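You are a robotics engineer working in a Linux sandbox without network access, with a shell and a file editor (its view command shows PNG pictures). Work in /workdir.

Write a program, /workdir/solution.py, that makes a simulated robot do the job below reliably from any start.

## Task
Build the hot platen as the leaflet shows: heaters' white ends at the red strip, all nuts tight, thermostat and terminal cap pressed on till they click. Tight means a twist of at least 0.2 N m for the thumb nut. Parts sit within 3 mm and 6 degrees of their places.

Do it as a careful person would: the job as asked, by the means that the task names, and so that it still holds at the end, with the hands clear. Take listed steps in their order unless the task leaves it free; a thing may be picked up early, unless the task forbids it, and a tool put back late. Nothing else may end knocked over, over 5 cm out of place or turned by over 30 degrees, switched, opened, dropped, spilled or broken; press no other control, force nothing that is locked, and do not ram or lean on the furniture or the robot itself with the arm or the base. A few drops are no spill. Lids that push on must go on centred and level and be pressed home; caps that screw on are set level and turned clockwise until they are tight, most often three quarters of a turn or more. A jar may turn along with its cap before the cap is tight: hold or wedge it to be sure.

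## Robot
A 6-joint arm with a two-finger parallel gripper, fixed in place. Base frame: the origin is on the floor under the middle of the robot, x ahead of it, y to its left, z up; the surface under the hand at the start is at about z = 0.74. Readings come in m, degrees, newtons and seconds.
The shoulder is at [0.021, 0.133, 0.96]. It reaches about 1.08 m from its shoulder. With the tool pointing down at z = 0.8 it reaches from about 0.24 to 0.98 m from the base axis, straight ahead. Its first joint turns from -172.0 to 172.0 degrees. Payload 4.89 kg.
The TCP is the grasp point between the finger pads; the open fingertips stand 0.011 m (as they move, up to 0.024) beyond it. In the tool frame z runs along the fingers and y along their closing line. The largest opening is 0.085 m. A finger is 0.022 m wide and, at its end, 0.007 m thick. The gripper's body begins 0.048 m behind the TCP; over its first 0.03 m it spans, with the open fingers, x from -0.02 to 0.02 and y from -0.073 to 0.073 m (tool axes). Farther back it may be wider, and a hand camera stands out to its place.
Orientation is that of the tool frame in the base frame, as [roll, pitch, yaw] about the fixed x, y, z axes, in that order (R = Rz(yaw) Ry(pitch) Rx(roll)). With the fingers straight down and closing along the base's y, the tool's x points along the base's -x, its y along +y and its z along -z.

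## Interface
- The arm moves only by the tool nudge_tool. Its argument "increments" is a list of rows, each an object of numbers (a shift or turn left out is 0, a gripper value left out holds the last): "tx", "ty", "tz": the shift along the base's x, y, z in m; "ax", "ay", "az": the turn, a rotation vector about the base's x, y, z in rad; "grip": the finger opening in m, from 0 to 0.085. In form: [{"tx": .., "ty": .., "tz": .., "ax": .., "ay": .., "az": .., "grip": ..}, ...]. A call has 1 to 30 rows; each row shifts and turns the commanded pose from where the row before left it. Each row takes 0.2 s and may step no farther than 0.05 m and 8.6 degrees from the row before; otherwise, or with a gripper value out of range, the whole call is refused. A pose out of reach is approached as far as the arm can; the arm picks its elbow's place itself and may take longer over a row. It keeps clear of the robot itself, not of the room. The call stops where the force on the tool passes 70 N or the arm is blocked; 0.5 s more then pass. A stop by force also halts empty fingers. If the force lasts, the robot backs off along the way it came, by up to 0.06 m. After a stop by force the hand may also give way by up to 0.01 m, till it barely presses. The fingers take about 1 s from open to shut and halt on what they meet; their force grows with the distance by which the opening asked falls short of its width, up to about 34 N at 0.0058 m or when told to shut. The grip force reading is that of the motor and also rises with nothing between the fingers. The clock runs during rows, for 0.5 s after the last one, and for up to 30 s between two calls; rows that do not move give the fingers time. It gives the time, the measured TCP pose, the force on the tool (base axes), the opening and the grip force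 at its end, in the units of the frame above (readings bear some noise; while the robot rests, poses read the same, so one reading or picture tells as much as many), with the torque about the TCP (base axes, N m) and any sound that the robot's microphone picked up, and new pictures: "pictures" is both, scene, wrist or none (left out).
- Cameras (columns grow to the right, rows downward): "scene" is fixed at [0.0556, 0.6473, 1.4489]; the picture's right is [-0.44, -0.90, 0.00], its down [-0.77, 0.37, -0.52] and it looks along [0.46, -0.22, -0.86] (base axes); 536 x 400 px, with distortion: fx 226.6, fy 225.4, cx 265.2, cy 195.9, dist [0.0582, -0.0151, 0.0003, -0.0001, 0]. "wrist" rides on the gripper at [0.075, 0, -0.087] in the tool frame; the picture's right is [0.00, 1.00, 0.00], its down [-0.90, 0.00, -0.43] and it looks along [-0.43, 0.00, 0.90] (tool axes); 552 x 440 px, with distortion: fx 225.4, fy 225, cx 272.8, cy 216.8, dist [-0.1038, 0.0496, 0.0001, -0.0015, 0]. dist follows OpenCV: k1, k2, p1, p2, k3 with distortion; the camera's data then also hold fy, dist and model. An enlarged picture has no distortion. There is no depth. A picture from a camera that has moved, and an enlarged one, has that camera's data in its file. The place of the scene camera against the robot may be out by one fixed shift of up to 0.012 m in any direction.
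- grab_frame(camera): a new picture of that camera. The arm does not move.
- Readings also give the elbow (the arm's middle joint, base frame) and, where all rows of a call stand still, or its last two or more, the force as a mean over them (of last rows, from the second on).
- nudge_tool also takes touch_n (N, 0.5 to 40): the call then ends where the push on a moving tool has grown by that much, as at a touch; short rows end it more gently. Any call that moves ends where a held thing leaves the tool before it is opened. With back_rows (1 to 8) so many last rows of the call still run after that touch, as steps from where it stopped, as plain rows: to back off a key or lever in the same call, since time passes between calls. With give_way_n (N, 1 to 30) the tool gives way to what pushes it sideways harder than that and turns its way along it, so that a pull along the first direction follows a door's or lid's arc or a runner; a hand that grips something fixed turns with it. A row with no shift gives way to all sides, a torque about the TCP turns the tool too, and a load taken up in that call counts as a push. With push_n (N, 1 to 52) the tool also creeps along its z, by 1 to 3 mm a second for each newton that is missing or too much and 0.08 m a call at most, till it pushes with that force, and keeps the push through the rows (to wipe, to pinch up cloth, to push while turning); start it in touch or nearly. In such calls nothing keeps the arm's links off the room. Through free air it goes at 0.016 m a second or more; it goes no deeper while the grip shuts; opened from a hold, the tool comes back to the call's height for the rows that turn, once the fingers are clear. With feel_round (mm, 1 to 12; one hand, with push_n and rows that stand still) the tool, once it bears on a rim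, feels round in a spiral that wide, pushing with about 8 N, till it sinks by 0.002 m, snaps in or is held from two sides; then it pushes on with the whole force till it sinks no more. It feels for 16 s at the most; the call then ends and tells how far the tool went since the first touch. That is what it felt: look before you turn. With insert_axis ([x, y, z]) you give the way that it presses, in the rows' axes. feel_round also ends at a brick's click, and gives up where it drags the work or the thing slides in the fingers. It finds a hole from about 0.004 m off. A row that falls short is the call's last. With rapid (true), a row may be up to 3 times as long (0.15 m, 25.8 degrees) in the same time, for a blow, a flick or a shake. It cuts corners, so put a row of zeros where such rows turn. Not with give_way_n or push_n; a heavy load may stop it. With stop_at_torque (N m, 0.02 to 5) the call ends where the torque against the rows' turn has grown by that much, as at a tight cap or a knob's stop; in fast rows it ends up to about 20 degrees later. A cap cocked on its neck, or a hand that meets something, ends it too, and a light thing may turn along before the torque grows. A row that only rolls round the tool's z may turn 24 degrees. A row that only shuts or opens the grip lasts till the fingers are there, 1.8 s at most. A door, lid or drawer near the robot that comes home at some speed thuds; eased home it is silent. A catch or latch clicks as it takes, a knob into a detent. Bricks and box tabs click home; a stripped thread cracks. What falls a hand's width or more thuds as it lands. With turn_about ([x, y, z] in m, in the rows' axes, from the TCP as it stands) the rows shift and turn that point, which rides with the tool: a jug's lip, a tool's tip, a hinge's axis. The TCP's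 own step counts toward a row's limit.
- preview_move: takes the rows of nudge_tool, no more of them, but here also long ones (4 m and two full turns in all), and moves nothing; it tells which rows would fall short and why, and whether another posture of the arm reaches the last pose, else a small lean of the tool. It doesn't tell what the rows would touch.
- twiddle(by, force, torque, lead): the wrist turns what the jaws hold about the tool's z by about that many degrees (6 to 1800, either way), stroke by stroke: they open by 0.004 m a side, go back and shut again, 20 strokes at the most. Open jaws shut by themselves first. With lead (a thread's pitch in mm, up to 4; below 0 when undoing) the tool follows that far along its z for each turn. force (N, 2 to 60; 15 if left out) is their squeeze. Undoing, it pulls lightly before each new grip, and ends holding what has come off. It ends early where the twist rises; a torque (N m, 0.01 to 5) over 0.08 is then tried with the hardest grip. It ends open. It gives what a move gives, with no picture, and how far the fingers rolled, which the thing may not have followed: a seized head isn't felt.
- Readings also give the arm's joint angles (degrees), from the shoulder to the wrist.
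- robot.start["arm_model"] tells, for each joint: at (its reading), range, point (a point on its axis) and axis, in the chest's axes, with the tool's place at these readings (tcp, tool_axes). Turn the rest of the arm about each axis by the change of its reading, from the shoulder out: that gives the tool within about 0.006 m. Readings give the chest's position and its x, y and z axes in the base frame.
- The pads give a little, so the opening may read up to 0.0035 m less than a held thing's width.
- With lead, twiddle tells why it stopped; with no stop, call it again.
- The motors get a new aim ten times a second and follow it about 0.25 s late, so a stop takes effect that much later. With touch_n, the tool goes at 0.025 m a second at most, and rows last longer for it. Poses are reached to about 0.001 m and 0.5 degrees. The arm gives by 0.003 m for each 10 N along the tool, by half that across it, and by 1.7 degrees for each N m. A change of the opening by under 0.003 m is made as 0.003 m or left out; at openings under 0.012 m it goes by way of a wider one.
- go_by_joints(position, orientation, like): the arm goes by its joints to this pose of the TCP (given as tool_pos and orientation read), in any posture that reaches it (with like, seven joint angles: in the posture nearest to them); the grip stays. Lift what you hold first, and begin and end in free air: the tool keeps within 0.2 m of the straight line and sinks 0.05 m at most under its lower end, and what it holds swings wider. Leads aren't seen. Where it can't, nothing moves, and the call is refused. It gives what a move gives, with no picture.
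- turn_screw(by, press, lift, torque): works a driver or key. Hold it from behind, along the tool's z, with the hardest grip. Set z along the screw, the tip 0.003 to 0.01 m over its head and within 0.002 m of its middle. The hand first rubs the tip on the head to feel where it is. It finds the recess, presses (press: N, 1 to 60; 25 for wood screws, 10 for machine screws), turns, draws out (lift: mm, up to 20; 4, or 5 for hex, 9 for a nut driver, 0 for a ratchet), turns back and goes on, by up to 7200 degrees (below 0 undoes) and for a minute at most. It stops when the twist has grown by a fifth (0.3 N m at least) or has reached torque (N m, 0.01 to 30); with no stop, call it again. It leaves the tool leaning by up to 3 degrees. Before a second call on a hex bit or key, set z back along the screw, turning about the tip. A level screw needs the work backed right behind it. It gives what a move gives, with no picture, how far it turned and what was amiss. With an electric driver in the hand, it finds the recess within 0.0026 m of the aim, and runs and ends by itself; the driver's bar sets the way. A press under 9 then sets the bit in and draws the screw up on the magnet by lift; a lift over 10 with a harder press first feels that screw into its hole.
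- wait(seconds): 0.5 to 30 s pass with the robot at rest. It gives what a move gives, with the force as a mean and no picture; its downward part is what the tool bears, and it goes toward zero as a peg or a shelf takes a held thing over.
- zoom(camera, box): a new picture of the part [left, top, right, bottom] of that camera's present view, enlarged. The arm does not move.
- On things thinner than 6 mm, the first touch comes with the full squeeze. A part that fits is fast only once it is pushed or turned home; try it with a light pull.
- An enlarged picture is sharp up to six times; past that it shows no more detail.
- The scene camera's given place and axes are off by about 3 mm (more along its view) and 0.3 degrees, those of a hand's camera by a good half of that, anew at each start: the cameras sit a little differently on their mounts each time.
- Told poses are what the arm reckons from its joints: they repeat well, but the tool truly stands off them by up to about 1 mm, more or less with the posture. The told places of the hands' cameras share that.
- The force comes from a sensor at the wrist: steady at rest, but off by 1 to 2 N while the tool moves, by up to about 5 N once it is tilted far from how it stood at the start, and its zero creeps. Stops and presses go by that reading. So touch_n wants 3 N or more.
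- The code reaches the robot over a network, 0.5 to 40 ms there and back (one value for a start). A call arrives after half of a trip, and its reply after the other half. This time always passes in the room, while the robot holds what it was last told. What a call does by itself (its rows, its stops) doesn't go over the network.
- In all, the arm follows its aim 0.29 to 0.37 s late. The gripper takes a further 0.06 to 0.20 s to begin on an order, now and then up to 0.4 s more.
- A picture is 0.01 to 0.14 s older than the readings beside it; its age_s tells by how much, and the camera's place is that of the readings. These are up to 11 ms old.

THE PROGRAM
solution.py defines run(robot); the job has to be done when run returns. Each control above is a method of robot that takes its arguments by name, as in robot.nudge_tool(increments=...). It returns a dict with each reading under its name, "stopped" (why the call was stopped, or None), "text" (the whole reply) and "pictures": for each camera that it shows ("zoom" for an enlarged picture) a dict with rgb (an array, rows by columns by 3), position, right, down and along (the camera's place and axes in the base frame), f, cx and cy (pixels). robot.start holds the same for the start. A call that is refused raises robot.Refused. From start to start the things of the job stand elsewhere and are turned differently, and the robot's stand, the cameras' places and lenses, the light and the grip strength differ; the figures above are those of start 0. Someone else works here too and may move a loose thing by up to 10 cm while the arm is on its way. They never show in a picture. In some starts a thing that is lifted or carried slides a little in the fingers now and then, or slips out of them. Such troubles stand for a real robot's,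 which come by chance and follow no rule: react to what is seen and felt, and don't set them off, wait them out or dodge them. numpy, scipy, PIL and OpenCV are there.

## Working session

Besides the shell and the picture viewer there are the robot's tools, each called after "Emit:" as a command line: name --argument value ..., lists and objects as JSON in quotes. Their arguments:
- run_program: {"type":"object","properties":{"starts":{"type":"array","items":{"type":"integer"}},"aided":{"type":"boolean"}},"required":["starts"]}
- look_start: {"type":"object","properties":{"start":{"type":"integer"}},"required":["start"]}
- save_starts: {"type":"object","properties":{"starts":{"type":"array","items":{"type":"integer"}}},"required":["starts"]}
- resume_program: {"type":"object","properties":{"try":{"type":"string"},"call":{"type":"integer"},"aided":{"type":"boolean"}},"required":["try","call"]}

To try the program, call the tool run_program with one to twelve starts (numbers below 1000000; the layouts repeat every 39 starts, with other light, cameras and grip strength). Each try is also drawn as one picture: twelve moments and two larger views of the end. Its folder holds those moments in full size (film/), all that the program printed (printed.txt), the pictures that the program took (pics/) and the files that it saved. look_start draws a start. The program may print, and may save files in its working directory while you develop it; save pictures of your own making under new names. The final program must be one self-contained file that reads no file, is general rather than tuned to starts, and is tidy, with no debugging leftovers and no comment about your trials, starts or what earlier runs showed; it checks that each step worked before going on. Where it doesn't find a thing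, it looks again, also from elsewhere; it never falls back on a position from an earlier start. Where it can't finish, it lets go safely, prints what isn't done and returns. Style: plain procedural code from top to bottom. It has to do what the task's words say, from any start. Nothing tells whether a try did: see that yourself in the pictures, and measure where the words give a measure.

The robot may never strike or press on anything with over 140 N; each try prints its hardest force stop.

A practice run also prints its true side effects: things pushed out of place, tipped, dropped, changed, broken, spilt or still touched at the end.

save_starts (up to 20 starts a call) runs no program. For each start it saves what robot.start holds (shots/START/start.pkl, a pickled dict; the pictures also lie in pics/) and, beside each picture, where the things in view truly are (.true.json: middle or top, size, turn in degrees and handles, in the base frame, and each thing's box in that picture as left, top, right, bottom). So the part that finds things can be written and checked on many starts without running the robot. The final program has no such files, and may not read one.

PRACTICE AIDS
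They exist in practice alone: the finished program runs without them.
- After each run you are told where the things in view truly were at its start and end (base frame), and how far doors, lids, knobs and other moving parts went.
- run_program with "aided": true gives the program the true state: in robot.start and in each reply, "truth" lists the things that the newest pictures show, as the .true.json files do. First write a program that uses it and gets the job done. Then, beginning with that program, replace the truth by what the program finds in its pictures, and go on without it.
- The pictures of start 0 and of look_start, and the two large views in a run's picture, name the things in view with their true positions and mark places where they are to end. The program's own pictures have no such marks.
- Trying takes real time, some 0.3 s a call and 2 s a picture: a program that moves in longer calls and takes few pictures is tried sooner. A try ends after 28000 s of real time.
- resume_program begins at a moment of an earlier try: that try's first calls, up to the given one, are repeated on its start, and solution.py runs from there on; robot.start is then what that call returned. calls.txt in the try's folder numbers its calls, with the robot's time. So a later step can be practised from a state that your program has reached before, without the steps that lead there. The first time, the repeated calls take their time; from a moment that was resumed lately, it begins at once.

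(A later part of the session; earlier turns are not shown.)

```bash
cd /workdir && cat src/a_*.py src/h_*.py
```

```text
"""Builds the hot platen in the leaflet's order: heaters, thermostat, sensor, bars, blocks, spacers, cover, nuts, cap.

Each part is spotted by its colour and measured by fitting its outline to pictures from the wrist camera. It is gripped,
measured again in the hand, lowered into its seat by touch, pressed or tightened, and looked at in its seat. A part
that has been moved, has slipped or sits wrongly is sought and taken again.
"""
from itertools import product

import cv2
import numpy as np
from scipy import ndimage
from scipy.spatial import Delaunay
from scipy.spatial.transform import Rotation

MM = 0.001
TABLE = 0.74
UP = np.array([0.0, 0.0, 1.0])

# What the program has found out so far.
#   the robot:   robot, shoulder, hands (points on the hand, opened for each kind of part)
#   its camera:  lens, mount (its pose on the tool, as told), mount_error (what the pictures add to that)
#   readings:    tool, aim (the commanded pose), opening, lift (the upward force), clicked, load (points of a held part)
#   the table:   bearings (of its ends), table_tint, survey (the latest top views of it)
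#   the platen:  base (its pose), placed (kinds and seats that are done)
#   one step:    leads (places to look at), rejected (places that hold no part), failed (grasps that missed), setbacks
STATE = {}


# ---------------------------------------------------------------- poses (4 x 4 matrices)

def pose(position=(0, 0, 0), turn=None):
    matrix = np.eye(4)
    matrix[:3, 3] = position
    if turn is not None:
        matrix[:3, :3] = turn
    return matrix


def spin(axis, degrees):
    return Rotation.from_euler(axis, degrees, degrees=True).as_matrix()


def twist(six):
    """The pose of a shift (first three) and a rotation vector (last three)."""
    return pose(six[:3], cv2.Rodrigues(np.array(six[3:6], float))[0])


def inverse(matrix):
    return pose(-matrix[:3, :3].T @ matrix[:3, 3], matrix[:3, :3].T)


def carry(matrix, points):
    return np.asarray(points, float) @ matrix[:3, :3].T + matrix[:3, 3]


def shifted(matrix, shift):
    return pose(matrix[:3, 3] + shift, matrix[:3, :3])


def heading(vector):
    return np.degrees(np.arctan2(vector[1], vector[0]))


def towards(degrees):
    return np.array([np.cos(np.radians(degrees)), np.sin(np.radians(degrees)), 0])


def unit(vector):
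    return vector / np.linalg.norm(vector)


def angle_between(a, b):
    return np.degrees(np.arccos(np.clip(unit(a) @ unit(b), -1, 1)))


def apart(a, b):
    """The level distance between two points."""
    return np.linalg.norm((a - b)[:2])


def among(point, others):
    return any(apart(point, other) < 0.015 for other in others)


# ---------------------------------------------------------------- choosing where and how to grip and to let go

def clutter(tops, kind, place):
    """Heights for all but the part itself that these top views show: flat things, small things, and big ones."""
    wide = tops[0]
    taken = wide["seen"] & ~over_platen(wide["spots"])
    for top in tops:
        taken &= ~(top["bare"] | covered_by(top, carry(place, points_of(kind))))
    taken = ndimage.binary_opening(taken, np.ones((2, 2)))
    depth = ndimage.distance_transform_edt(taken | ~wide["seen"]) * CELL
    big = (depth > 0.07) & taken
    flat = np.max([likeness(wide["tint"], tint, 0.2) for tint in (WOOD, COPPER, PALE_GREEN)], axis=0) > 0.5
    heights = np.where(flat, 0.011, 0.02) * taken
    if big.any():
        heights = np.maximum(heights, 2 * depth * taken * (ndimage.distance_transform_edt(~big) * CELL < 0.08))
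    return heights


def ground_round(point, loose=None):
    """Height maps round a point, a cell to the mm: the platen, loose things, and both with a margin."""
    corner = point[:2] - 0.2
    firm = np.zeros((400, 400), np.float32)
    solids = [carry(STATE["base"], solid) for solid in BASE_SOLIDS]
    solids += [carry(seat_pose(seat), s["points"] * (1, 0.5 if kind == "heater" else 1, 1))
               for kind, seat in STATE["placed"] for s in SHAPES[kind]]
    for solid in sorted(solids, key=lambda points: points[:, 2].max()):
        cells = cv2.convexHull(np.int32((solid[:, :2] - corner) / MM + 0.5))
        cv2.fillConvexPoly(firm, cells, solid[:, 2].max() - TABLE)
    loose = np.zeros_like(firm) if loose is None else cv2.resize(np.float32(loose), (400, 400), interpolation=0)
    near = cv2.dilate(np.maximum(firm, loose), cv2.getStructuringElement(cv2.MORPH_ELLIPSE, (11, 11)))
    return {"corner": corner, "layers": np.pad(np.stack([firm, loose, near], -1), ((1, 1), (1, 1), (0, 0)))}


def heights_at(ground, points):
    cells = np.clip(np.int32((points[:, :2] - ground["corner"]) / MM + 1.5), 0, 401)
    return ground["layers"][cells[:, 1], cells[:, 0]]


def hand_points(opening):
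    """Points all over the hand, its camera and the wrist, in the tool frame."""
    pieces = hand_pieces(opening) + [cuboid((45, 98), (-30, 30), (-120, -80))]
    shares = np.arange(4)[:, None] / 6
    points = [(piece[:, None, None] * shares + piece[None, :, None] * (1 - shares)).reshape(-1, 3) for piece in pieces]
    # The lattice is so fine that no stud can pass through it.
    lattice = cuboid(np.arange(-18.75, 99, 7.5), np.arange(-75, 76, 7.5), np.arange(-115.5, -10, 7.5))
    points += [lattice[Delaunay(piece).find_simplex(lattice) >= 0] for piece in pieces]
    points += [ring(54 if z > -120 else 46, z) for z in range(-78, -250, -11)] + [ring(r, -78) for r in (27, 36, 45)]
    return np.unique(np.round(np.vstack(points), 4), axis=0)


def crowding(tool, hand, ground):
    """What it costs to have the hand there: endless if it meets the table or the platen."""
    points = carry(tool, hand)
    depths = heights_at(ground, points) - (points[:, 2:] - TABLE)
    if depths[:, 0].max() > MM:
        return np.inf
    return np.sum(np.clip(depths[:, 1:] / 0.004, 0, 1) * [1, 0.05])


def grasps(kind, place):
    """The tool poses that grip a part where it lies, each with a cost for leaning, being off its middle or shallow."""
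    if kind in LONG or LYING[0] < tilt_of(place) < LYING[1]:
        yaws = heading(place[:3, 0 if kind in LONG else 2]) + np.array([0, 180])
    else:
        yaws = range(0, 360, 15)
    pinches = [(roll, 5) for roll in ((0, -4, 4, -8, 8) if kind in LONG else (0,))]
    if kind == "heater" and over_platen(place[:3, 3]):
        # Between two seats it can be had only slantwise.
        pinches += product((22, -22), (3, 2))
    offsets = (8, 16, 24, 32, 42, 52, 58) if kind in LONG else (2, 4, 6)
    reach = finger_reach(width_of(kind))
    tips = cuboid((-11, 11), np.array([-1, 1]) * (GRIPS[kind][0] / 2 + 11), (5,))
    band = carry(place, cuboid((0,), (0,), GRIPS[kind][1] + np.arange(-4, 5)))
    floor = TABLE + 0.0017 + max(lowest(kind, place), 0) * (kind in ROUND)
    found = []
    for yaw, lean, (roll, depth) in product(yaws, (0, -5, 5, -10, 10, -20, 20, -30, 30, -45, 45, -55, -62), pinches):
        turn = tool_turn(yaw, lean) @ spin("x", roll)
        askew = 0.6 * abs(roll) + (5 - depth) ** 2 if kind in LONG else 30 * abs(turn[:, 1] @ place[:3, 2])
        for offset in (0, *offsets, *np.negative(offsets)):
            points = band + offset * MM * (place[:3, 0] if kind in LONG else towards(yaw))
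            spot = np.r_[points[4, :2], max(points[4, 2], floor - np.min(tips @ turn[2]))]
            tool = pose(spot - turn[:, 2] * (reach - depth * MM), turn)
            pinched = carry(inverse(tool), points if kind in LONG else band)
            missed = np.sum((np.abs(pinched[:, 0]) > 0.0105) | (pinched[:, 2] > reach))
            if missed < 6 or kind in LONG:
                found.append((0.08 * abs(lean) + askew + 6 * abs(offset) / offsets[-1] + 1.5 * missed, tool))
    return sorted(found, key=lambda grasp: grasp[0])


def as_gripped(kind, held):
    """A part's pose in the tool frame once the pads have centred it and turned it square to them."""
    position = held[:3, 3] * [1, 0, 1]
    if kind == "cover":
        return pose(position, held[:3, :3])
    axis = unit(held[:3, 0 if kind in LONG else 2] * [1, 0, 1])
    side = np.array([0, -np.sign(axis[0]) or 1, 0])
    if kind in LONG:
        return pose(position, np.stack([axis, side, np.cross(axis, side)], 1))
    return pose(position, np.stack([np.cross(side, axis), side, axis], 1))


def plan_release(kind, held, start, targets, ground, limit=np.inf):
    """The best of the tool poses that put a held part at one of the targets: (cost, target's number, pose)."""
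    count = 24 if kind in ROUND else 2 if kind in SLABS else 1
    turns = spin("z", np.arange(count)[:, None] * 360 / count)
    best = limit, None, None
    for number, target in enumerate(targets):
        leans = np.degrees(np.arccos(np.clip(-(turns @ held[2, :3]) @ target[2, :3], -1, 1)))
        costs = 0.5 * number + (0.12 if kind == "sensor" else 0.35) * tilt_of(target) + 0.1 * leans
        for choice in np.flatnonzero((leans < 65) & (costs < best[0])):
            tool = target @ pose(turn=turns[choice]) @ inverse(held)
            if costs[choice] < best[0] and within_reach(tool):
                cost = costs[choice] + abs(last_joint(tool)) / 150 + abs(last_joint(tool) - last_joint(start)) / 200
                cost += 15 * apart(carry(tool, STATE["mount"][:3, 3]), np.mean(targets, axis=0)[:3, 3])
                if cost < best[0]:
                    best = min(best, (cost + crowding(tool, STATE["hands"][kind], ground), number, tool),
                               key=lambda plan: plan[0])
    return best


def overlap(kind, tool, other):
    """How nearly the fingertips come down on the same spots in two grasps, from 0 to 1."""
    tips = [(0, side * (width_of(kind) / 2 + 0.006), 0.022) for side in (-1, 1)]
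    return max(0, 1 - min(apart(a, b) for a, b in product(carry(tool, tips), carry(other, tips))) / 0.028)


def plan_grasp(kind, place, ground, targets, target_ground):
    """The best way to bring a part to one of the targets: (cost, pose to grip at, target's number, pose to let go)."""
    best = np.inf, None, None, None
    for cost, tool in grasps(kind, place):
        if cost >= best[0]:
            break
        cost += sum(20 * overlap(kind, tool, other) for other in STATE["failed"])
        if cost < best[0] and within_reach(tool):
            cost += abs(last_joint(tool)) / 100 + crowding(tool, STATE["hands"][kind], ground)
            if cost < best[0]:
                held = as_gripped(kind, inverse(tool) @ place)
                more, number, goal = plan_release(kind, held, tool, targets, target_ground, best[0] - cost)
                if goal is not None:
                    best = cost + more, tool, number, goal
    return best


def aligned(kind, held, target, tool):
    """The tool pose that puts a held part at a target, with the part turned about as it is at the given one."""
    turn = heading((inverse(target) @ tool @ held)[:3, 0])
    return target @ pose(turn=spin("z", turn if kind in ROUND else 180 * round(turn / 180))) @ inverse(held)


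def resting_places(kind, place):
    """Looks for bare table near a part, well within reach. Returns poses just over it, and the ground there."""
    point = place[:3, 3]
    stand_over(point)
    view = look(point, 0.5)
    top = top_view(view, point, 0.36)
    angle = heading(place[:3, 0]) if kind == "cover" else bearing_of(point) + 90
    size = (90, 80) if kind == "cover" else (30, 30) if kind in ROUND else PATCHES[kind][3]
    free = top["bare"] | covered_by(top, carry(place, points_of(kind)), 4)
    taken = cv2.filter2D(np.float32(~free), -1, stencil(*size, angle, -99, 99 + 25), borderType=cv2.BORDER_REPLICATE)
    radius = np.linalg.norm((top["spots"] - STATE["shoulder"])[..., :2], axis=2)
    cost = 20 * taken + np.linalg.norm(top["spots"] - point, axis=2) + 20 * np.maximum(radius - 0.87, 0)
    cost += 2 * np.maximum(0.25 - np.linalg.norm(top["spots"] - STATE["base"][:3, 3], axis=2), 0)
    spot = top["spots"].reshape(-1, 3)[np.argmin(cost)]
    tilts = (90,) if kind == "sensor" else (0, 90, 180) if kind in ROUND else (0,)
    turns = [spin("yz", [tilt, angle + more]) for tilt in tilts for more in (0, 180)]
    places = [pose(spot - turn @ patch_middle(kind), turn) for turn in turns]
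    places = [shifted(rest, (2 * MM - lowest(kind, rest)) * UP) for rest in places]
    return places, ground_round(spot, clutter([top_view(view, spot)], kind, place))


def plan_way(kind, place, ground, targets):
    """Plans a grasp for the seats, or for resting places if the part is toppled or hard to seat as it lies."""
    plan = np.inf, None, None, None
    if kind == "sensor" or tilt_of(place) < STANDING[1]:
        plan = plan_grasp(kind, place, ground, targets, ground_round(STATE["base"][:3, 3]))
    if plan[0] < 14:
        return plan, []
    rests, rest_ground = resting_places(kind, place)
    detour = plan_grasp(kind, place, ground, rests, rest_ground)
    return (detour, rests) if detour[0] + 8 + 2 * STATE["setbacks"] < plan[0] else (plan, [])


def plan_shove(kind, place, ground, way, length, height):
    """The best stroke of the shut fingers that moves a part along a level way: (cost, first pose, last pose)."""
    middle = carry(place, patch_middle(kind))
    extent = (carry(place, points_of(kind)) - middle) @ way
    ahead = middle + np.outer(extent.max() + np.linspace(0, length, 8), way)
    ahead[:, 2] = TABLE + lowest(kind, place) + 2 * MM
    hand, best = hand_points(0), (np.inf, None, None)
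    for swing, lean, side in product((0, -8, 8, -16, 16, 90, -90, 180), (0, -20, -45, -55), (0, -4, 4, -8, 8)):
        turn = tool_turn(heading(way) + swing, lean)
        tips = cuboid((-11, 11), (-7, 7), (24,)) @ turn.T
        spot = middle + (extent.min() - 0.012 - np.max(tips @ way)) * way + side * MM * np.cross(UP, way)
        spot[2] = TABLE + height - tips[:, 2].min()
        stroke = [pose(spot + share * (length + 0.012) * way, turn) for share in np.linspace(0, 1, 5)]
        cost = 0.08 * abs(lean) + 0.4 * abs(side) + 3 * min(crowding(np.eye(4), ahead, ground), 10)
        if cost < best[0] and within_reach(stroke[0]) and within_reach(stroke[-1]):
            cost += abs(last_joint(stroke[0])) / 100 + sum(crowding(tool, hand, ground) for tool in stroke)
            best = min(best, (cost, stroke[0], stroke[-1]), key=lambda plan: plan[0])
    return best
```

```bash
cd /workdir && cat src/f_*.py src/g_*.py
```

```text
# ---------------------------------------------------------------- the arm and the hand's camera

def take_in(reply):
    """Keeps the readings of a reply and hands it on."""
    STATE["tool"] = pose(reply["tool_pos"], spin("xyz", reply["orientation"]))
    STATE["opening"], STATE["lift"] = reply["gripper_width"], reply["force"][2]
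    STATE["clicked"] |= any(sound in str(reply.get("heard")) for sound in ("snap", "click"))
    return reply


def call(name, **arguments):
    """Runs a control that ends where it likes. Returns why it stopped."""
    reply = take_in(getattr(STATE["robot"], name)(**arguments))
    STATE["aim"] = STATE["tool"]
    return reply["stopped"] or ""


def radius_of(point):
    return np.linalg.norm((point - STATE["shoulder"])[:2])


def bearing_of(point):
    return heading(point - STATE["shoulder"])


def wrist_for(position, down):
    """For a TCP and its z: the way from the first wrist joint to the second, that joint's height, the spare reach."""
    wrist = position - 0.242 * down - STATE["shoulder"]
    plane = spin("z", heading(wrist) - np.degrees(np.arcsin(min(0.1333 / np.linalg.norm(wrist[:2]), 1))))
    outward = unit(np.cross(down, plane[:, 1]))
    first = wrist - 0.0997 * outward
    return outward, first[2] + STATE["shoulder"][2], 0.817 - np.linalg.norm((first @ plane)[[0, 2]])


def last_joint(tool):
    outward = wrist_for(tool[:3, 3], tool[:3, 2])[0]
    return np.degrees(np.arctan2(np.cross(tool[:3, 0], outward) @ tool[:3, 2], -outward @ tool[:3, 0]))


def with_last_joint(position, down, degrees):
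    outward = wrist_for(position, down)[0]
    x = np.sin(np.radians(degrees)) * np.cross(outward, down) - np.cos(np.radians(degrees)) * outward
    return pose(position, np.stack([x, np.cross(down, x), down], 1))


def within_reach(tool):
    _, height, spare = wrist_for(tool[:3, 3], tool[:3, 2])
    return spare > 0.009 and height > TABLE + 0.11 and abs(last_joint(tool)) < 166


def drawn_in(tool):
    """The pose itself, or drawn towards the robot till the arm reaches it."""
    while wrist_for(tool[:3, 3], tool[:3, 2])[2] < 0.004 and radius_of(tool[:3, 3]) > 0.5:
        tool = shifted(tool, -0.003 * towards(bearing_of(tool[:3, 3])))
    return tool


def overhang():
    """How far a held part stands out from the fingers."""
    return np.max(np.linalg.norm(STATE["load"], axis=1) - 0.05, initial=0)


def route(start, end):
    """The goals that lead to end without winding the last joint past its stop or tipping a big part."""
    first, last = last_joint(start), last_joint(end)
    count = int(abs(last - first) // 60) + 1
    goals = []
    for share in np.arange(1, count) / count:
        mix = start * (1 - share) + end * share
        tool = with_last_joint(mix[:3, 3], unit(mix[:3, 2]), first + (last - first) * share)
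        if overhang():
            top = unit(tool[:3, :3] @ mix[2, :3])
            tool = changed(tool, np.r_[0, 0, 0, np.cross(top, UP) / np.sinc(angle_between(top, UP) / 180)])
        goals.append(drawn_in(tool))
    return goals + [end]


def difference(start, end):
    """The shift and the turn, in the base's axes, that lead from one pose to another."""
    return np.r_[end[:3, 3] - start[:3, 3], Rotation.from_matrix(end[:3, :3] @ start[:3, :3].T).as_rotvec()]


def alike(a, b, distance, degrees):
    change = np.abs(difference(a, b))
    return change[:3].max() < distance and np.degrees(change[3:].max()) < degrees


def changed(tool, change):
    return pose(tool[:3, 3] + change[:3], twist(change)[:3, :3] @ tool[:3, :3])


def rows_between(start, end, step):
    change = difference(start, end)
    count = int(max(np.linalg.norm(change[:3]) / step, np.degrees(np.linalg.norm(change[3:])) / 8.4)) + 1
    return [dict(zip(("tx", "ty", "tz", "ax", "ay", "az"), map(float, change / count))) for _ in range(count)]


def move(*goals, step=0.045, grip=None, **options):
    """Goes through the goals in straight lines. Returns why it stopped early, or an empty text."""
    if len(STATE["load"]):
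        # A part is carried slowly, so that it is not flung if it slips.
        step = min(step, 0.015)
    rows, start = [], STATE["aim"]
    for goal in goals:
        for end in route(start, goal):
            rows += rows_between(start, end, step)
            start = end
    if grip is not None:
        rows[min(3, len(rows) - 1)]["grip"] = float(grip)
    rows += [{}] * (0 if options else 2)
    for first in range(0, len(rows), 30):
        stopped = call("nudge_tool", increments=rows[first:first + 30], **options)
        if stopped:
            return stopped
    miss = difference(goals[-1], STATE["tool"])
    if np.linalg.norm(miss[:3]) > 4 * MM:
        return "fell short"
    STATE["aim"] = changed(goals[-1], 0.3 * miss)
    return ""


def rise(height, **options):
    return move(drawn_in(shifted(STATE["aim"], height * UP)), step=0.02, **options)


def travel(goal, grip=None):
    """Goes to a goal by a height at which the hand and what it holds clear the platen, and warily down from there."""
    ends = STATE["aim"], goal
    hanging = np.vstack([STATE["load"], cuboid((-11, 11), (-50, 50), (25,))])
    depth = max(np.max(-hanging @ tool[2, :3]) for tool in (ends[0], *route(*ends))) + 0.25 * overhang()
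    height = TABLE + (0.092 if free_seats("cover") else 0.108) + depth
    goals = [drawn_in(shifted(end, max(height - end[2, 3], 0) * UP)) for end in ends]
    if goal[2, 3] > height - 0.008:
        return move(*goals, drawn_in(goal), grip=grip)
    return move(*goals, grip=grip) or move(drawn_in(goal), step=0.005, touch_n=12) or move(drawn_in(goal))


def settle(goal, points):
    """Corrects the arm's small misses till these points of the tool stand where the goal wants them."""
    for _ in range(4):
        if np.abs(carry(goal, points) - carry(STATE["tool"], points))[:, :2].max() < 0.3 * MM:
            return
        aim = changed(STATE["aim"], 0.6 * difference(STATE["tool"], goal))
        if move(shifted(aim, 0.003 * UP), aim):
            return


def push(newtons, **options):
    """Pushes straight down with that force, and eases off again."""
    resting = STATE["lift"]
    call("nudge_tool", increments=[{}] * (3 if newtons < 10 else 6), push_n=newtons, insert_axis=[0, 0, -1], **options)
    for _ in range(4):
        if STATE["lift"] - resting < 2.5:
            return
        call("nudge_tool", increments=[{"tz": 0.4 * MM * (STATE["lift"] - resting)}])


def set_grip(opening):
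    """Opens or shuts the fingers. A stop by force cancels the order, so then it is given again."""
    for _ in range(3):
        if not take_in(STATE["robot"].nudge_tool(increments=[{"grip": float(opening)}]))["stopped"]:
            return
        STATE["aim"] = STATE["tool"]


def tool_turn(yaw, lean=0):
    """Fingers down with the camera looking towards yaw; lean tips the fingers that way."""
    return spin("yz", [-lean, yaw]) @ np.diag([-1.0, 1.0, -1.0])


def lens_pixels(points):
    """Where points show in the wrist camera's whole picture."""
    lens = STATE["lens"]
    local = carry(inverse(STATE["tool"] @ STATE["mount"] @ twist(STATE["mount_error"])), points)
    flat = np.clip(local[:, :2] / np.maximum(local[:, 2:], 0.005), -1.5, 1.5)
    squared = np.sum(flat ** 2, 1, keepdims=True)
    bent = flat * (1 + lens["dist"][0] * squared + lens["dist"][1] * squared ** 2)
    return bent * lens["f"] + [lens["cx"], lens["cy"]]


def look(points, margin):
    """A picture by the wrist camera, enlarged to these points and a margin round them."""
    size = np.array(STATE["lens"]["rgb"].shape[1::-1], float)
    corners = (np.reshape(points, (-1, 1, 3)) + cuboid(*[(-1, 1)] * 3) / MM * margin).reshape(-1, 3)
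    pixels = np.clip(lens_pixels(corners), 0, size)
    span = size * np.clip(np.max(np.ptp(pixels, axis=0) / size), 1 / 6, 1)
    low = np.clip((pixels.min(0) + pixels.max(0) - span) / 2, 0, size - span)
    reply = STATE["robot"].zoom(camera="wrist", box=[int(round(edge)) for edge in (*low, *(low + span))])
    view = make_wrist_view(reply["pictures"]["zoom"], STATE["opening"])
    STATE["tool"] = view["tool"]
    return view


# ---------------------------------------------------------------- looking for the base and the parts

def table_bearings(picture):
    """The bearings between which the fixed camera sees the blue table within reach."""
    view = make_view(picture)
    colours = log_colours(cv2.GaussianBlur(view["image"], (0, 0), 1.5))
    spots = on_level(view, np.stack(np.meshgrid(*map(np.arange, colours.shape[1::-1])), -1), TABLE) - STATE["shoulder"]
    radius = np.hypot(spots[..., 0], spots[..., 1])
    blue = colours[..., 1] - colours[..., 0]
    table = ndimage.binary_opening((radius > 0.5) & (radius < 1.1) & (blue > np.median(blue) + 0.15))
    if not table.any():
        return bearing_of(STATE["tool"][:3, 3]) + np.array([-50, 50])
    labels = ndimage.label(table)[0]
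    sizes = np.bincount(labels.ravel(), table.ravel())
    tint = np.median(colours[labels == np.argmax(sizes)], axis=0)[:2]
    table &= (sizes[labels] > 0.15 * sizes.max()) & (np.linalg.norm(colours[..., :2] - tint, axis=2) < 0.07)
    return np.percentile(heading(spots[table].T), [1, 99])


def stand_over(point, height=0.31, aside=0, across=None):
    """Puts the camera that high over a point, short of the leaflet, and aside (across that heading, if given)."""
    bearing = bearing_of(point)
    yaw = bearing + (90 if last_joint(STATE["tool"]) < 0 else -90)
    to_platen = STATE["base"][:3, 3] - point if aside and not free_seats("cover") else UP
    if 0.08 < np.linalg.norm(to_platen) < 0.135 and towards(yaw) @ to_platen < -0.02:
        yaw += 180
    way = towards(yaw if across is None else across + 90)
    way *= -np.sign(way @ (towards(yaw) + towards(bearing)))
    eye = STATE["shoulder"] + min(radius_of(point), 0.78) * towards(bearing) + aside * way
    eye[2] = TABLE + height
    tip = np.clip(np.degrees(np.arctan2(radius_of(point) - radius_of(eye), height)) - 25, 0, 35)
    turn = spin("zyz", [-bearing, -tip, bearing]) @ tool_turn(yaw, -10)
    travel(pose(eye - turn @ STATE["mount"][:3, 3], turn), grip=None if len(STATE["load"]) else 0.085)


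def overview(point):
    stand_over(point)
    return look(carry(pose(point, spin("z", bearing_of(point))), cuboid((-190, 190), (-160, 160), (0,))), 0)


def survey(radii, spare):
    """Takes pictures of the whole table, along arcs of these radii that end spare degrees beyond its ends."""
    low, high = STATE["bearings"] + [-spare, spare]
    bearings = np.linspace(low, high, int((high - low) / 14) + 2)
    points, views = [], []
    for radius in radii:
        if abs(bearing_of(STATE["tool"][:3, 3]) - bearings[0]) > abs(high - low) / 2:
            bearings = bearings[::-1]
        for bearing in bearings:
            points.append(STATE["shoulder"] * [1, 1, 0] + radius * towards(bearing) + TABLE * UP)
            views.append(overview(points[-1]))
    STATE.setdefault("table_tint", np.median([bluest_colour(view)[:2] for view in views], axis=0))
    STATE["survey"] = [top_view(view, point, 0.26) for view, point in zip(views, points)]


def on_base(seat):
    return pose(np.array(seat[:3]) * MM, spin("z", seat[3]))


def seat_pose(seat):
    return STATE["base"] @ on_base(seat)


def free_seats(kind):
    return [seat for seat in SEATS[kind] if (kind, seat) not in STATE["placed"]]


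def over_platen(points, margin=0.01):
    local = np.abs(carry(inverse(STATE["base"]), points)) - margin
    return (local[..., 0] < 0.085) & (local[..., 1] < 0.075)


def patch_point(top, spot, kind):
    """Follows the ray to a patch in a top view till it meets the platen or the table."""
    view = top["view"]
    pixel = project(view, spot)
    lift = max(patch_middle(kind)[2], 0.012)
    if kind != "base":
        ground = ground_round(spot)
        for height in np.arange(0.1, 0, -0.002):
            point = on_level(view, pixel, TABLE + height + (lift if kind == "cover" else 0.008))
            if heights_at(ground, point[None])[0, 0] >= height:
                return point
    return on_level(view, pixel, TABLE + lift)


def built_in(kind, top, spot):
    """Whether a patch belongs to the base or to a part that is already in its seat."""
    if kind == "base":
        return False
    own = [carry(seat_pose(seat), patch_middle(other)) for other, seat in STATE["placed"] if other == kind]
    if kind == "nut":
        own.append(carry(STATE["base"], np.array((*TERMINAL, 77)) * MM))
    view = top["view"]
    return any(apart(on_level(view, project(view, spot), point[2]), point) < 0.01 for point in own)


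def in_a_seat(kind, place):
    """Whether a measured pose is that of a part which has been placed already."""
    offsets = [inverse(seat_pose(seat)) @ place for other, seat in STATE["placed"] if other == kind]
    return any(np.all(np.abs(offset[:3, 3]) < [0.03 if kind in LONG else 0.005, 0.004, 0.005])
               and (kind in ROUND or abs(offset[1, 0]) < 0.05) for offset in offsets)


def buried(kind, place):
    """Whether a pose would have a small part inside or under what has been built."""
    middle = carry(place, patch_middle(kind))
    return kind in ROUND and np.min(heights_at(ground_round(middle), middle + ring(7, 0))[:, 0]) > middle[2] - TABLE


def sightings(tops, kind):
    """The loose parts of a kind in these top views, the likeliest first: (middle, heading)."""
    marks = [(*patch, top) for top in tops for patch in patches(top, kind)]
    found = []
    for strength, spot, angle, top in sorted(marks, key=lambda mark: -mark[0])[:24]:
        middle = patch_point(top, spot, kind)
        if among(middle, STATE["rejected"] + [other for _, other, _ in found]) or built_in(kind, top, spot):
            continue
        if bare_share(top, spot, kind) > 0.2 or (kind != "base" and over_platen(middle, 0.08)):
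            place, score = identify([top["view"]], kind, middle, angle)
            if score + 0.3 * strength > 0.56 and not buried(kind, place):
                found.append((score + 0.3 * strength, middle, angle))
    return [sighting[1:] for sighting in sorted(found, key=lambda sighting: -sighting[0])]


def crossing(rays):
    """The point nearest to some lines, each given by two points."""
    across = [np.eye(3) - np.outer(unit(b - a), unit(b - a)) for a, b in rays]
    return np.linalg.solve(sum(across), sum(m @ a for m, (a, _) in zip(across, rays)))


def laid_flat(kind, place):
    """Takes the small errors out of the measured pose of a thing that rests on the table."""
    if kind == "heater" or abs(lowest(kind, place)) > 5 * MM:
        return place
    if tilt_of(place) < (8 if kind in ROUND else 3):
        return pose([*place[:2, 3], TABLE], spin("z", heading(place[:3, 0])))
    return shifted(place, -lowest(kind, place) * UP) if kind in ROUND else place


def turned_by_its_bore(place):
    """Looks along a lying cap to tell which of its ends is open. Returns its pose."""
    stand_over(place[:3, 3], 0.2, 0.13, heading(place[:3, 2]) + 90)
    view = look(carry(place, points_of("cap")), 0.01)
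    ways = [fit([view], SHAPES["cap"], way, (2, 2, 2, 5, 5, 0))[0]
            for way in (place, place @ pose([0, 0, 0.018], spin("x", 180)))]
    return max(ways, key=lambda way: open_end([view], way))


def inspect(kind, point):
    """Looks for a part at and round a point, and measures it from two sides. Returns its pose and the top views."""
    def glance(centre):
        top = top_view(overview(centre), centre)
        return top, sorted(sightings([top], kind), key=lambda sighting: apart(sighting[0], centre))

    wide, seen = glance(point)
    if seen and apart(seen[0][0], point) > 0.04:
        point = seen[0][0]
        nearer, again = glance(point)
        shows = again and apart(again[0][0], point) < 0.04
        wide, seen = (nearer, again) if shows else (top_view(wide["view"], point), seen)
    STATE["leads"] += [middle for middle, _ in seen[1:] if not among(middle, STATE["leads"])]
    for middle, angle in seen[:2]:
        stand_over(middle, 0.225, 0.08, angle if kind in LONG else None)
        ends = [middle + side * PATCHES[kind][3][0] * MM * towards(angle) for side in (-1, 1)]
        close = top_view(look(ends, {"base": 0.14, "cover": 0.11}.get(kind, 0.035)), point)
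        eyes = [camera_pose(top["view"])[:3, 3] for top in (wide, close)]
        guesses = [crossing([(eyes[0], middle), (eyes[1], spot)]) for _, spot, _ in patches(close, kind)]
        guesses = sorted((g for g in guesses if np.linalg.norm(g - middle) < (0.03 if kind in ROUND else 0.06)),
                         key=lambda g: np.linalg.norm(g - middle))
        views = [wide["view"], close["view"]]
        place, score = best_of(identify(views, kind, guess, angle) for guess in guesses[:1] + [middle])
        if kind == "heater":
            place = fit_height(views, fit_ends(views, kind, place, place, 3)[0])
        borne_out = fit(views[1:], SHAPES[kind], place, np.zeros(6), (0.7,))[1] > 0.35
        loose = not in_a_seat(kind, place) and not buried(kind, place)
        if score > 0.52 and borne_out and loose and marks_score(views, kind, place) > -0.2:
            if kind == "cap" and LYING[0] < tilt_of(place) < LYING[1]:
                place = turned_by_its_bore(place)
            return laid_flat(kind, place), [wide, close]
        STATE["rejected"].append(middle)
    return None


def list_leads(kind):
    """Starts afresh with the places where the last survey shows parts of a kind."""
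    STATE["rejected"] = []
    STATE["leads"] = [middle for middle, _ in sightings(STATE["survey"], kind)]


def search(kind):
    """Finds a loose part: where it was last seen, else on the platen, else by looking over the table again."""
    for radii, spare in (((0.6, 0.92), -3), ((0.48, 0.75, 1.0), 10), (None, None)):
        if kind != "base":
            STATE["leads"].append(STATE["base"][:3, 3])
        for _ in range(12):
            found = STATE["leads"] and inspect(kind, STATE["leads"].pop(0))
            if found:
                return found
        if radii:
            survey(radii, spare)
            list_leads(kind)
    return None


def calibrate():
    """Looks at the base from four sides, and fits its pose together with the camera's mount."""
    middle = carry(STATE["base"], [0, 0, 0.03])
    views = []
    for yaw, lean in ((90, 0), (0, -20), (0, 20), (-90, 0))[::1 if last_joint(STATE["tool"]) < 0 else -1]:
        turn = tool_turn(bearing_of(middle) + yaw, lean)
        sight = turn @ STATE["mount"][:3, :3] @ spin("x", 10)[:, 2]
        travel(pose(middle - 0.25 * sight - turn @ STATE["mount"][:3, 3], turn))
        views.append(look(carry(STATE["base"], points_of("base")), 0.008))
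    reaches = (7, 5, 3, 2, 1, 0.7, 0.5)
    STATE["base"], score = fit(views, SHAPES["base"], STATE["base"], (5, 5, 1.5, 0, 0, 3), reaches, with_mount=True)
    return score > 0.45


def find_base():
    """Finds the base plate and measures it well. Tells whether it did."""
    for _ in range(3):
        STATE["mount_error"] = np.zeros(6)
        list_leads("base")
        found = search("base")
        if not found:
            return False
        STATE["base"] = pose([*found[0][:2, 3], TABLE], spin("z", heading(found[0][:3, 0])))
        if calibrate():
            return True
    return False


def platen_shapes():
    """The outlines by which the platen shows as it is now."""
    marks = ("thermostat", "sensor") if free_seats("cover") else ("cover",)
    shapes = [dict(s, points=carry(on_base(seat), s["points"]))
              for kind, seat in STATE["placed"] if kind in marks for s in SHAPES[kind]]
    return shapes + (SHAPES["base"] if free_seats("sensor") else PLATE if free_seats("cover") else [])


def fit_platen(view, guess):
    """Fits the platen from a guess that may be a little or some way off. Returns its pose and the score."""
    solids = [carry(guess @ on_base(seat), points_of(kind))
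              for kind, seat in STATE["placed"] if kind in ("bar", "block", "spacer", "nut")]
    view = hide_behind(view, solids + [carry(view["tool"], STATE["load"])] * (len(STATE["load"]) > 0))
    best = guess, 0.0
    for freedom, reaches in (((1, 1, 0, 0, 0, 0.5), (1.5, 1)), ((4, 4, 0, 0, 0, 2), (4, 2.5, 1.5)),
                             ((10, 10, 0, 0, 0, 6), (14, 10, 6, 4, 2, 1))):
        if best[1] < 0.75:
            best = best_of([best, fit([view], platen_shapes(), guess, freedom, reaches + (0.7, 0.5))])
    return best


def track_base():
    """Measures the platen afresh from where the hand is, since it slides easily. Tells whether it was there."""
    view = look(carry(STATE["base"], np.vstack([s["points"] for s in platen_shapes()])), 0.004)
    place, score = fit_platen(view, STATE["base"])
    if score > 0.45:
        STATE["base"] = place
    return score > 0.45


def recover_base():
    """Finds the platen again wherever it has been moved, by the big part that lies on top or by its red strip."""
    big = [(kind, seat) for kind, seat in STATE["placed"] if kind in (*SLABS, "cover")]
    kind, last = ([("base", (0, 0, 0, 0))] + big)[-1]
    before = STATE["base"]
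    stand_over(before[:3, 3])
    view = look(before[:3, 3], 0.25)
    level = last[2] * MM + patch_middle(kind)[2]
    guesses = [before]
    for _, spot, angle in patches(top_view(view, before[:3, 3], 0.26, level), kind):
        place = identify([view], kind, spot, angle)[0]
        for seat, turn in product(SEATS.get(kind, [last]), (0, 180)):
            guess = place @ pose(turn=spin("z", turn)) @ inverse(on_base(seat))
            if angle_between(guess[:3, 0], before[:3, 0]) < 70:
                guesses.append(pose([*guess[:2, 3], before[2, 3]], spin("z", heading(guess[:3, 0]))))
    place, score = best_of(fit_platen(view, guess) for guess in guesses)
    if score > 0.45:
        STATE["base"] = place
    return score > 0.45
```

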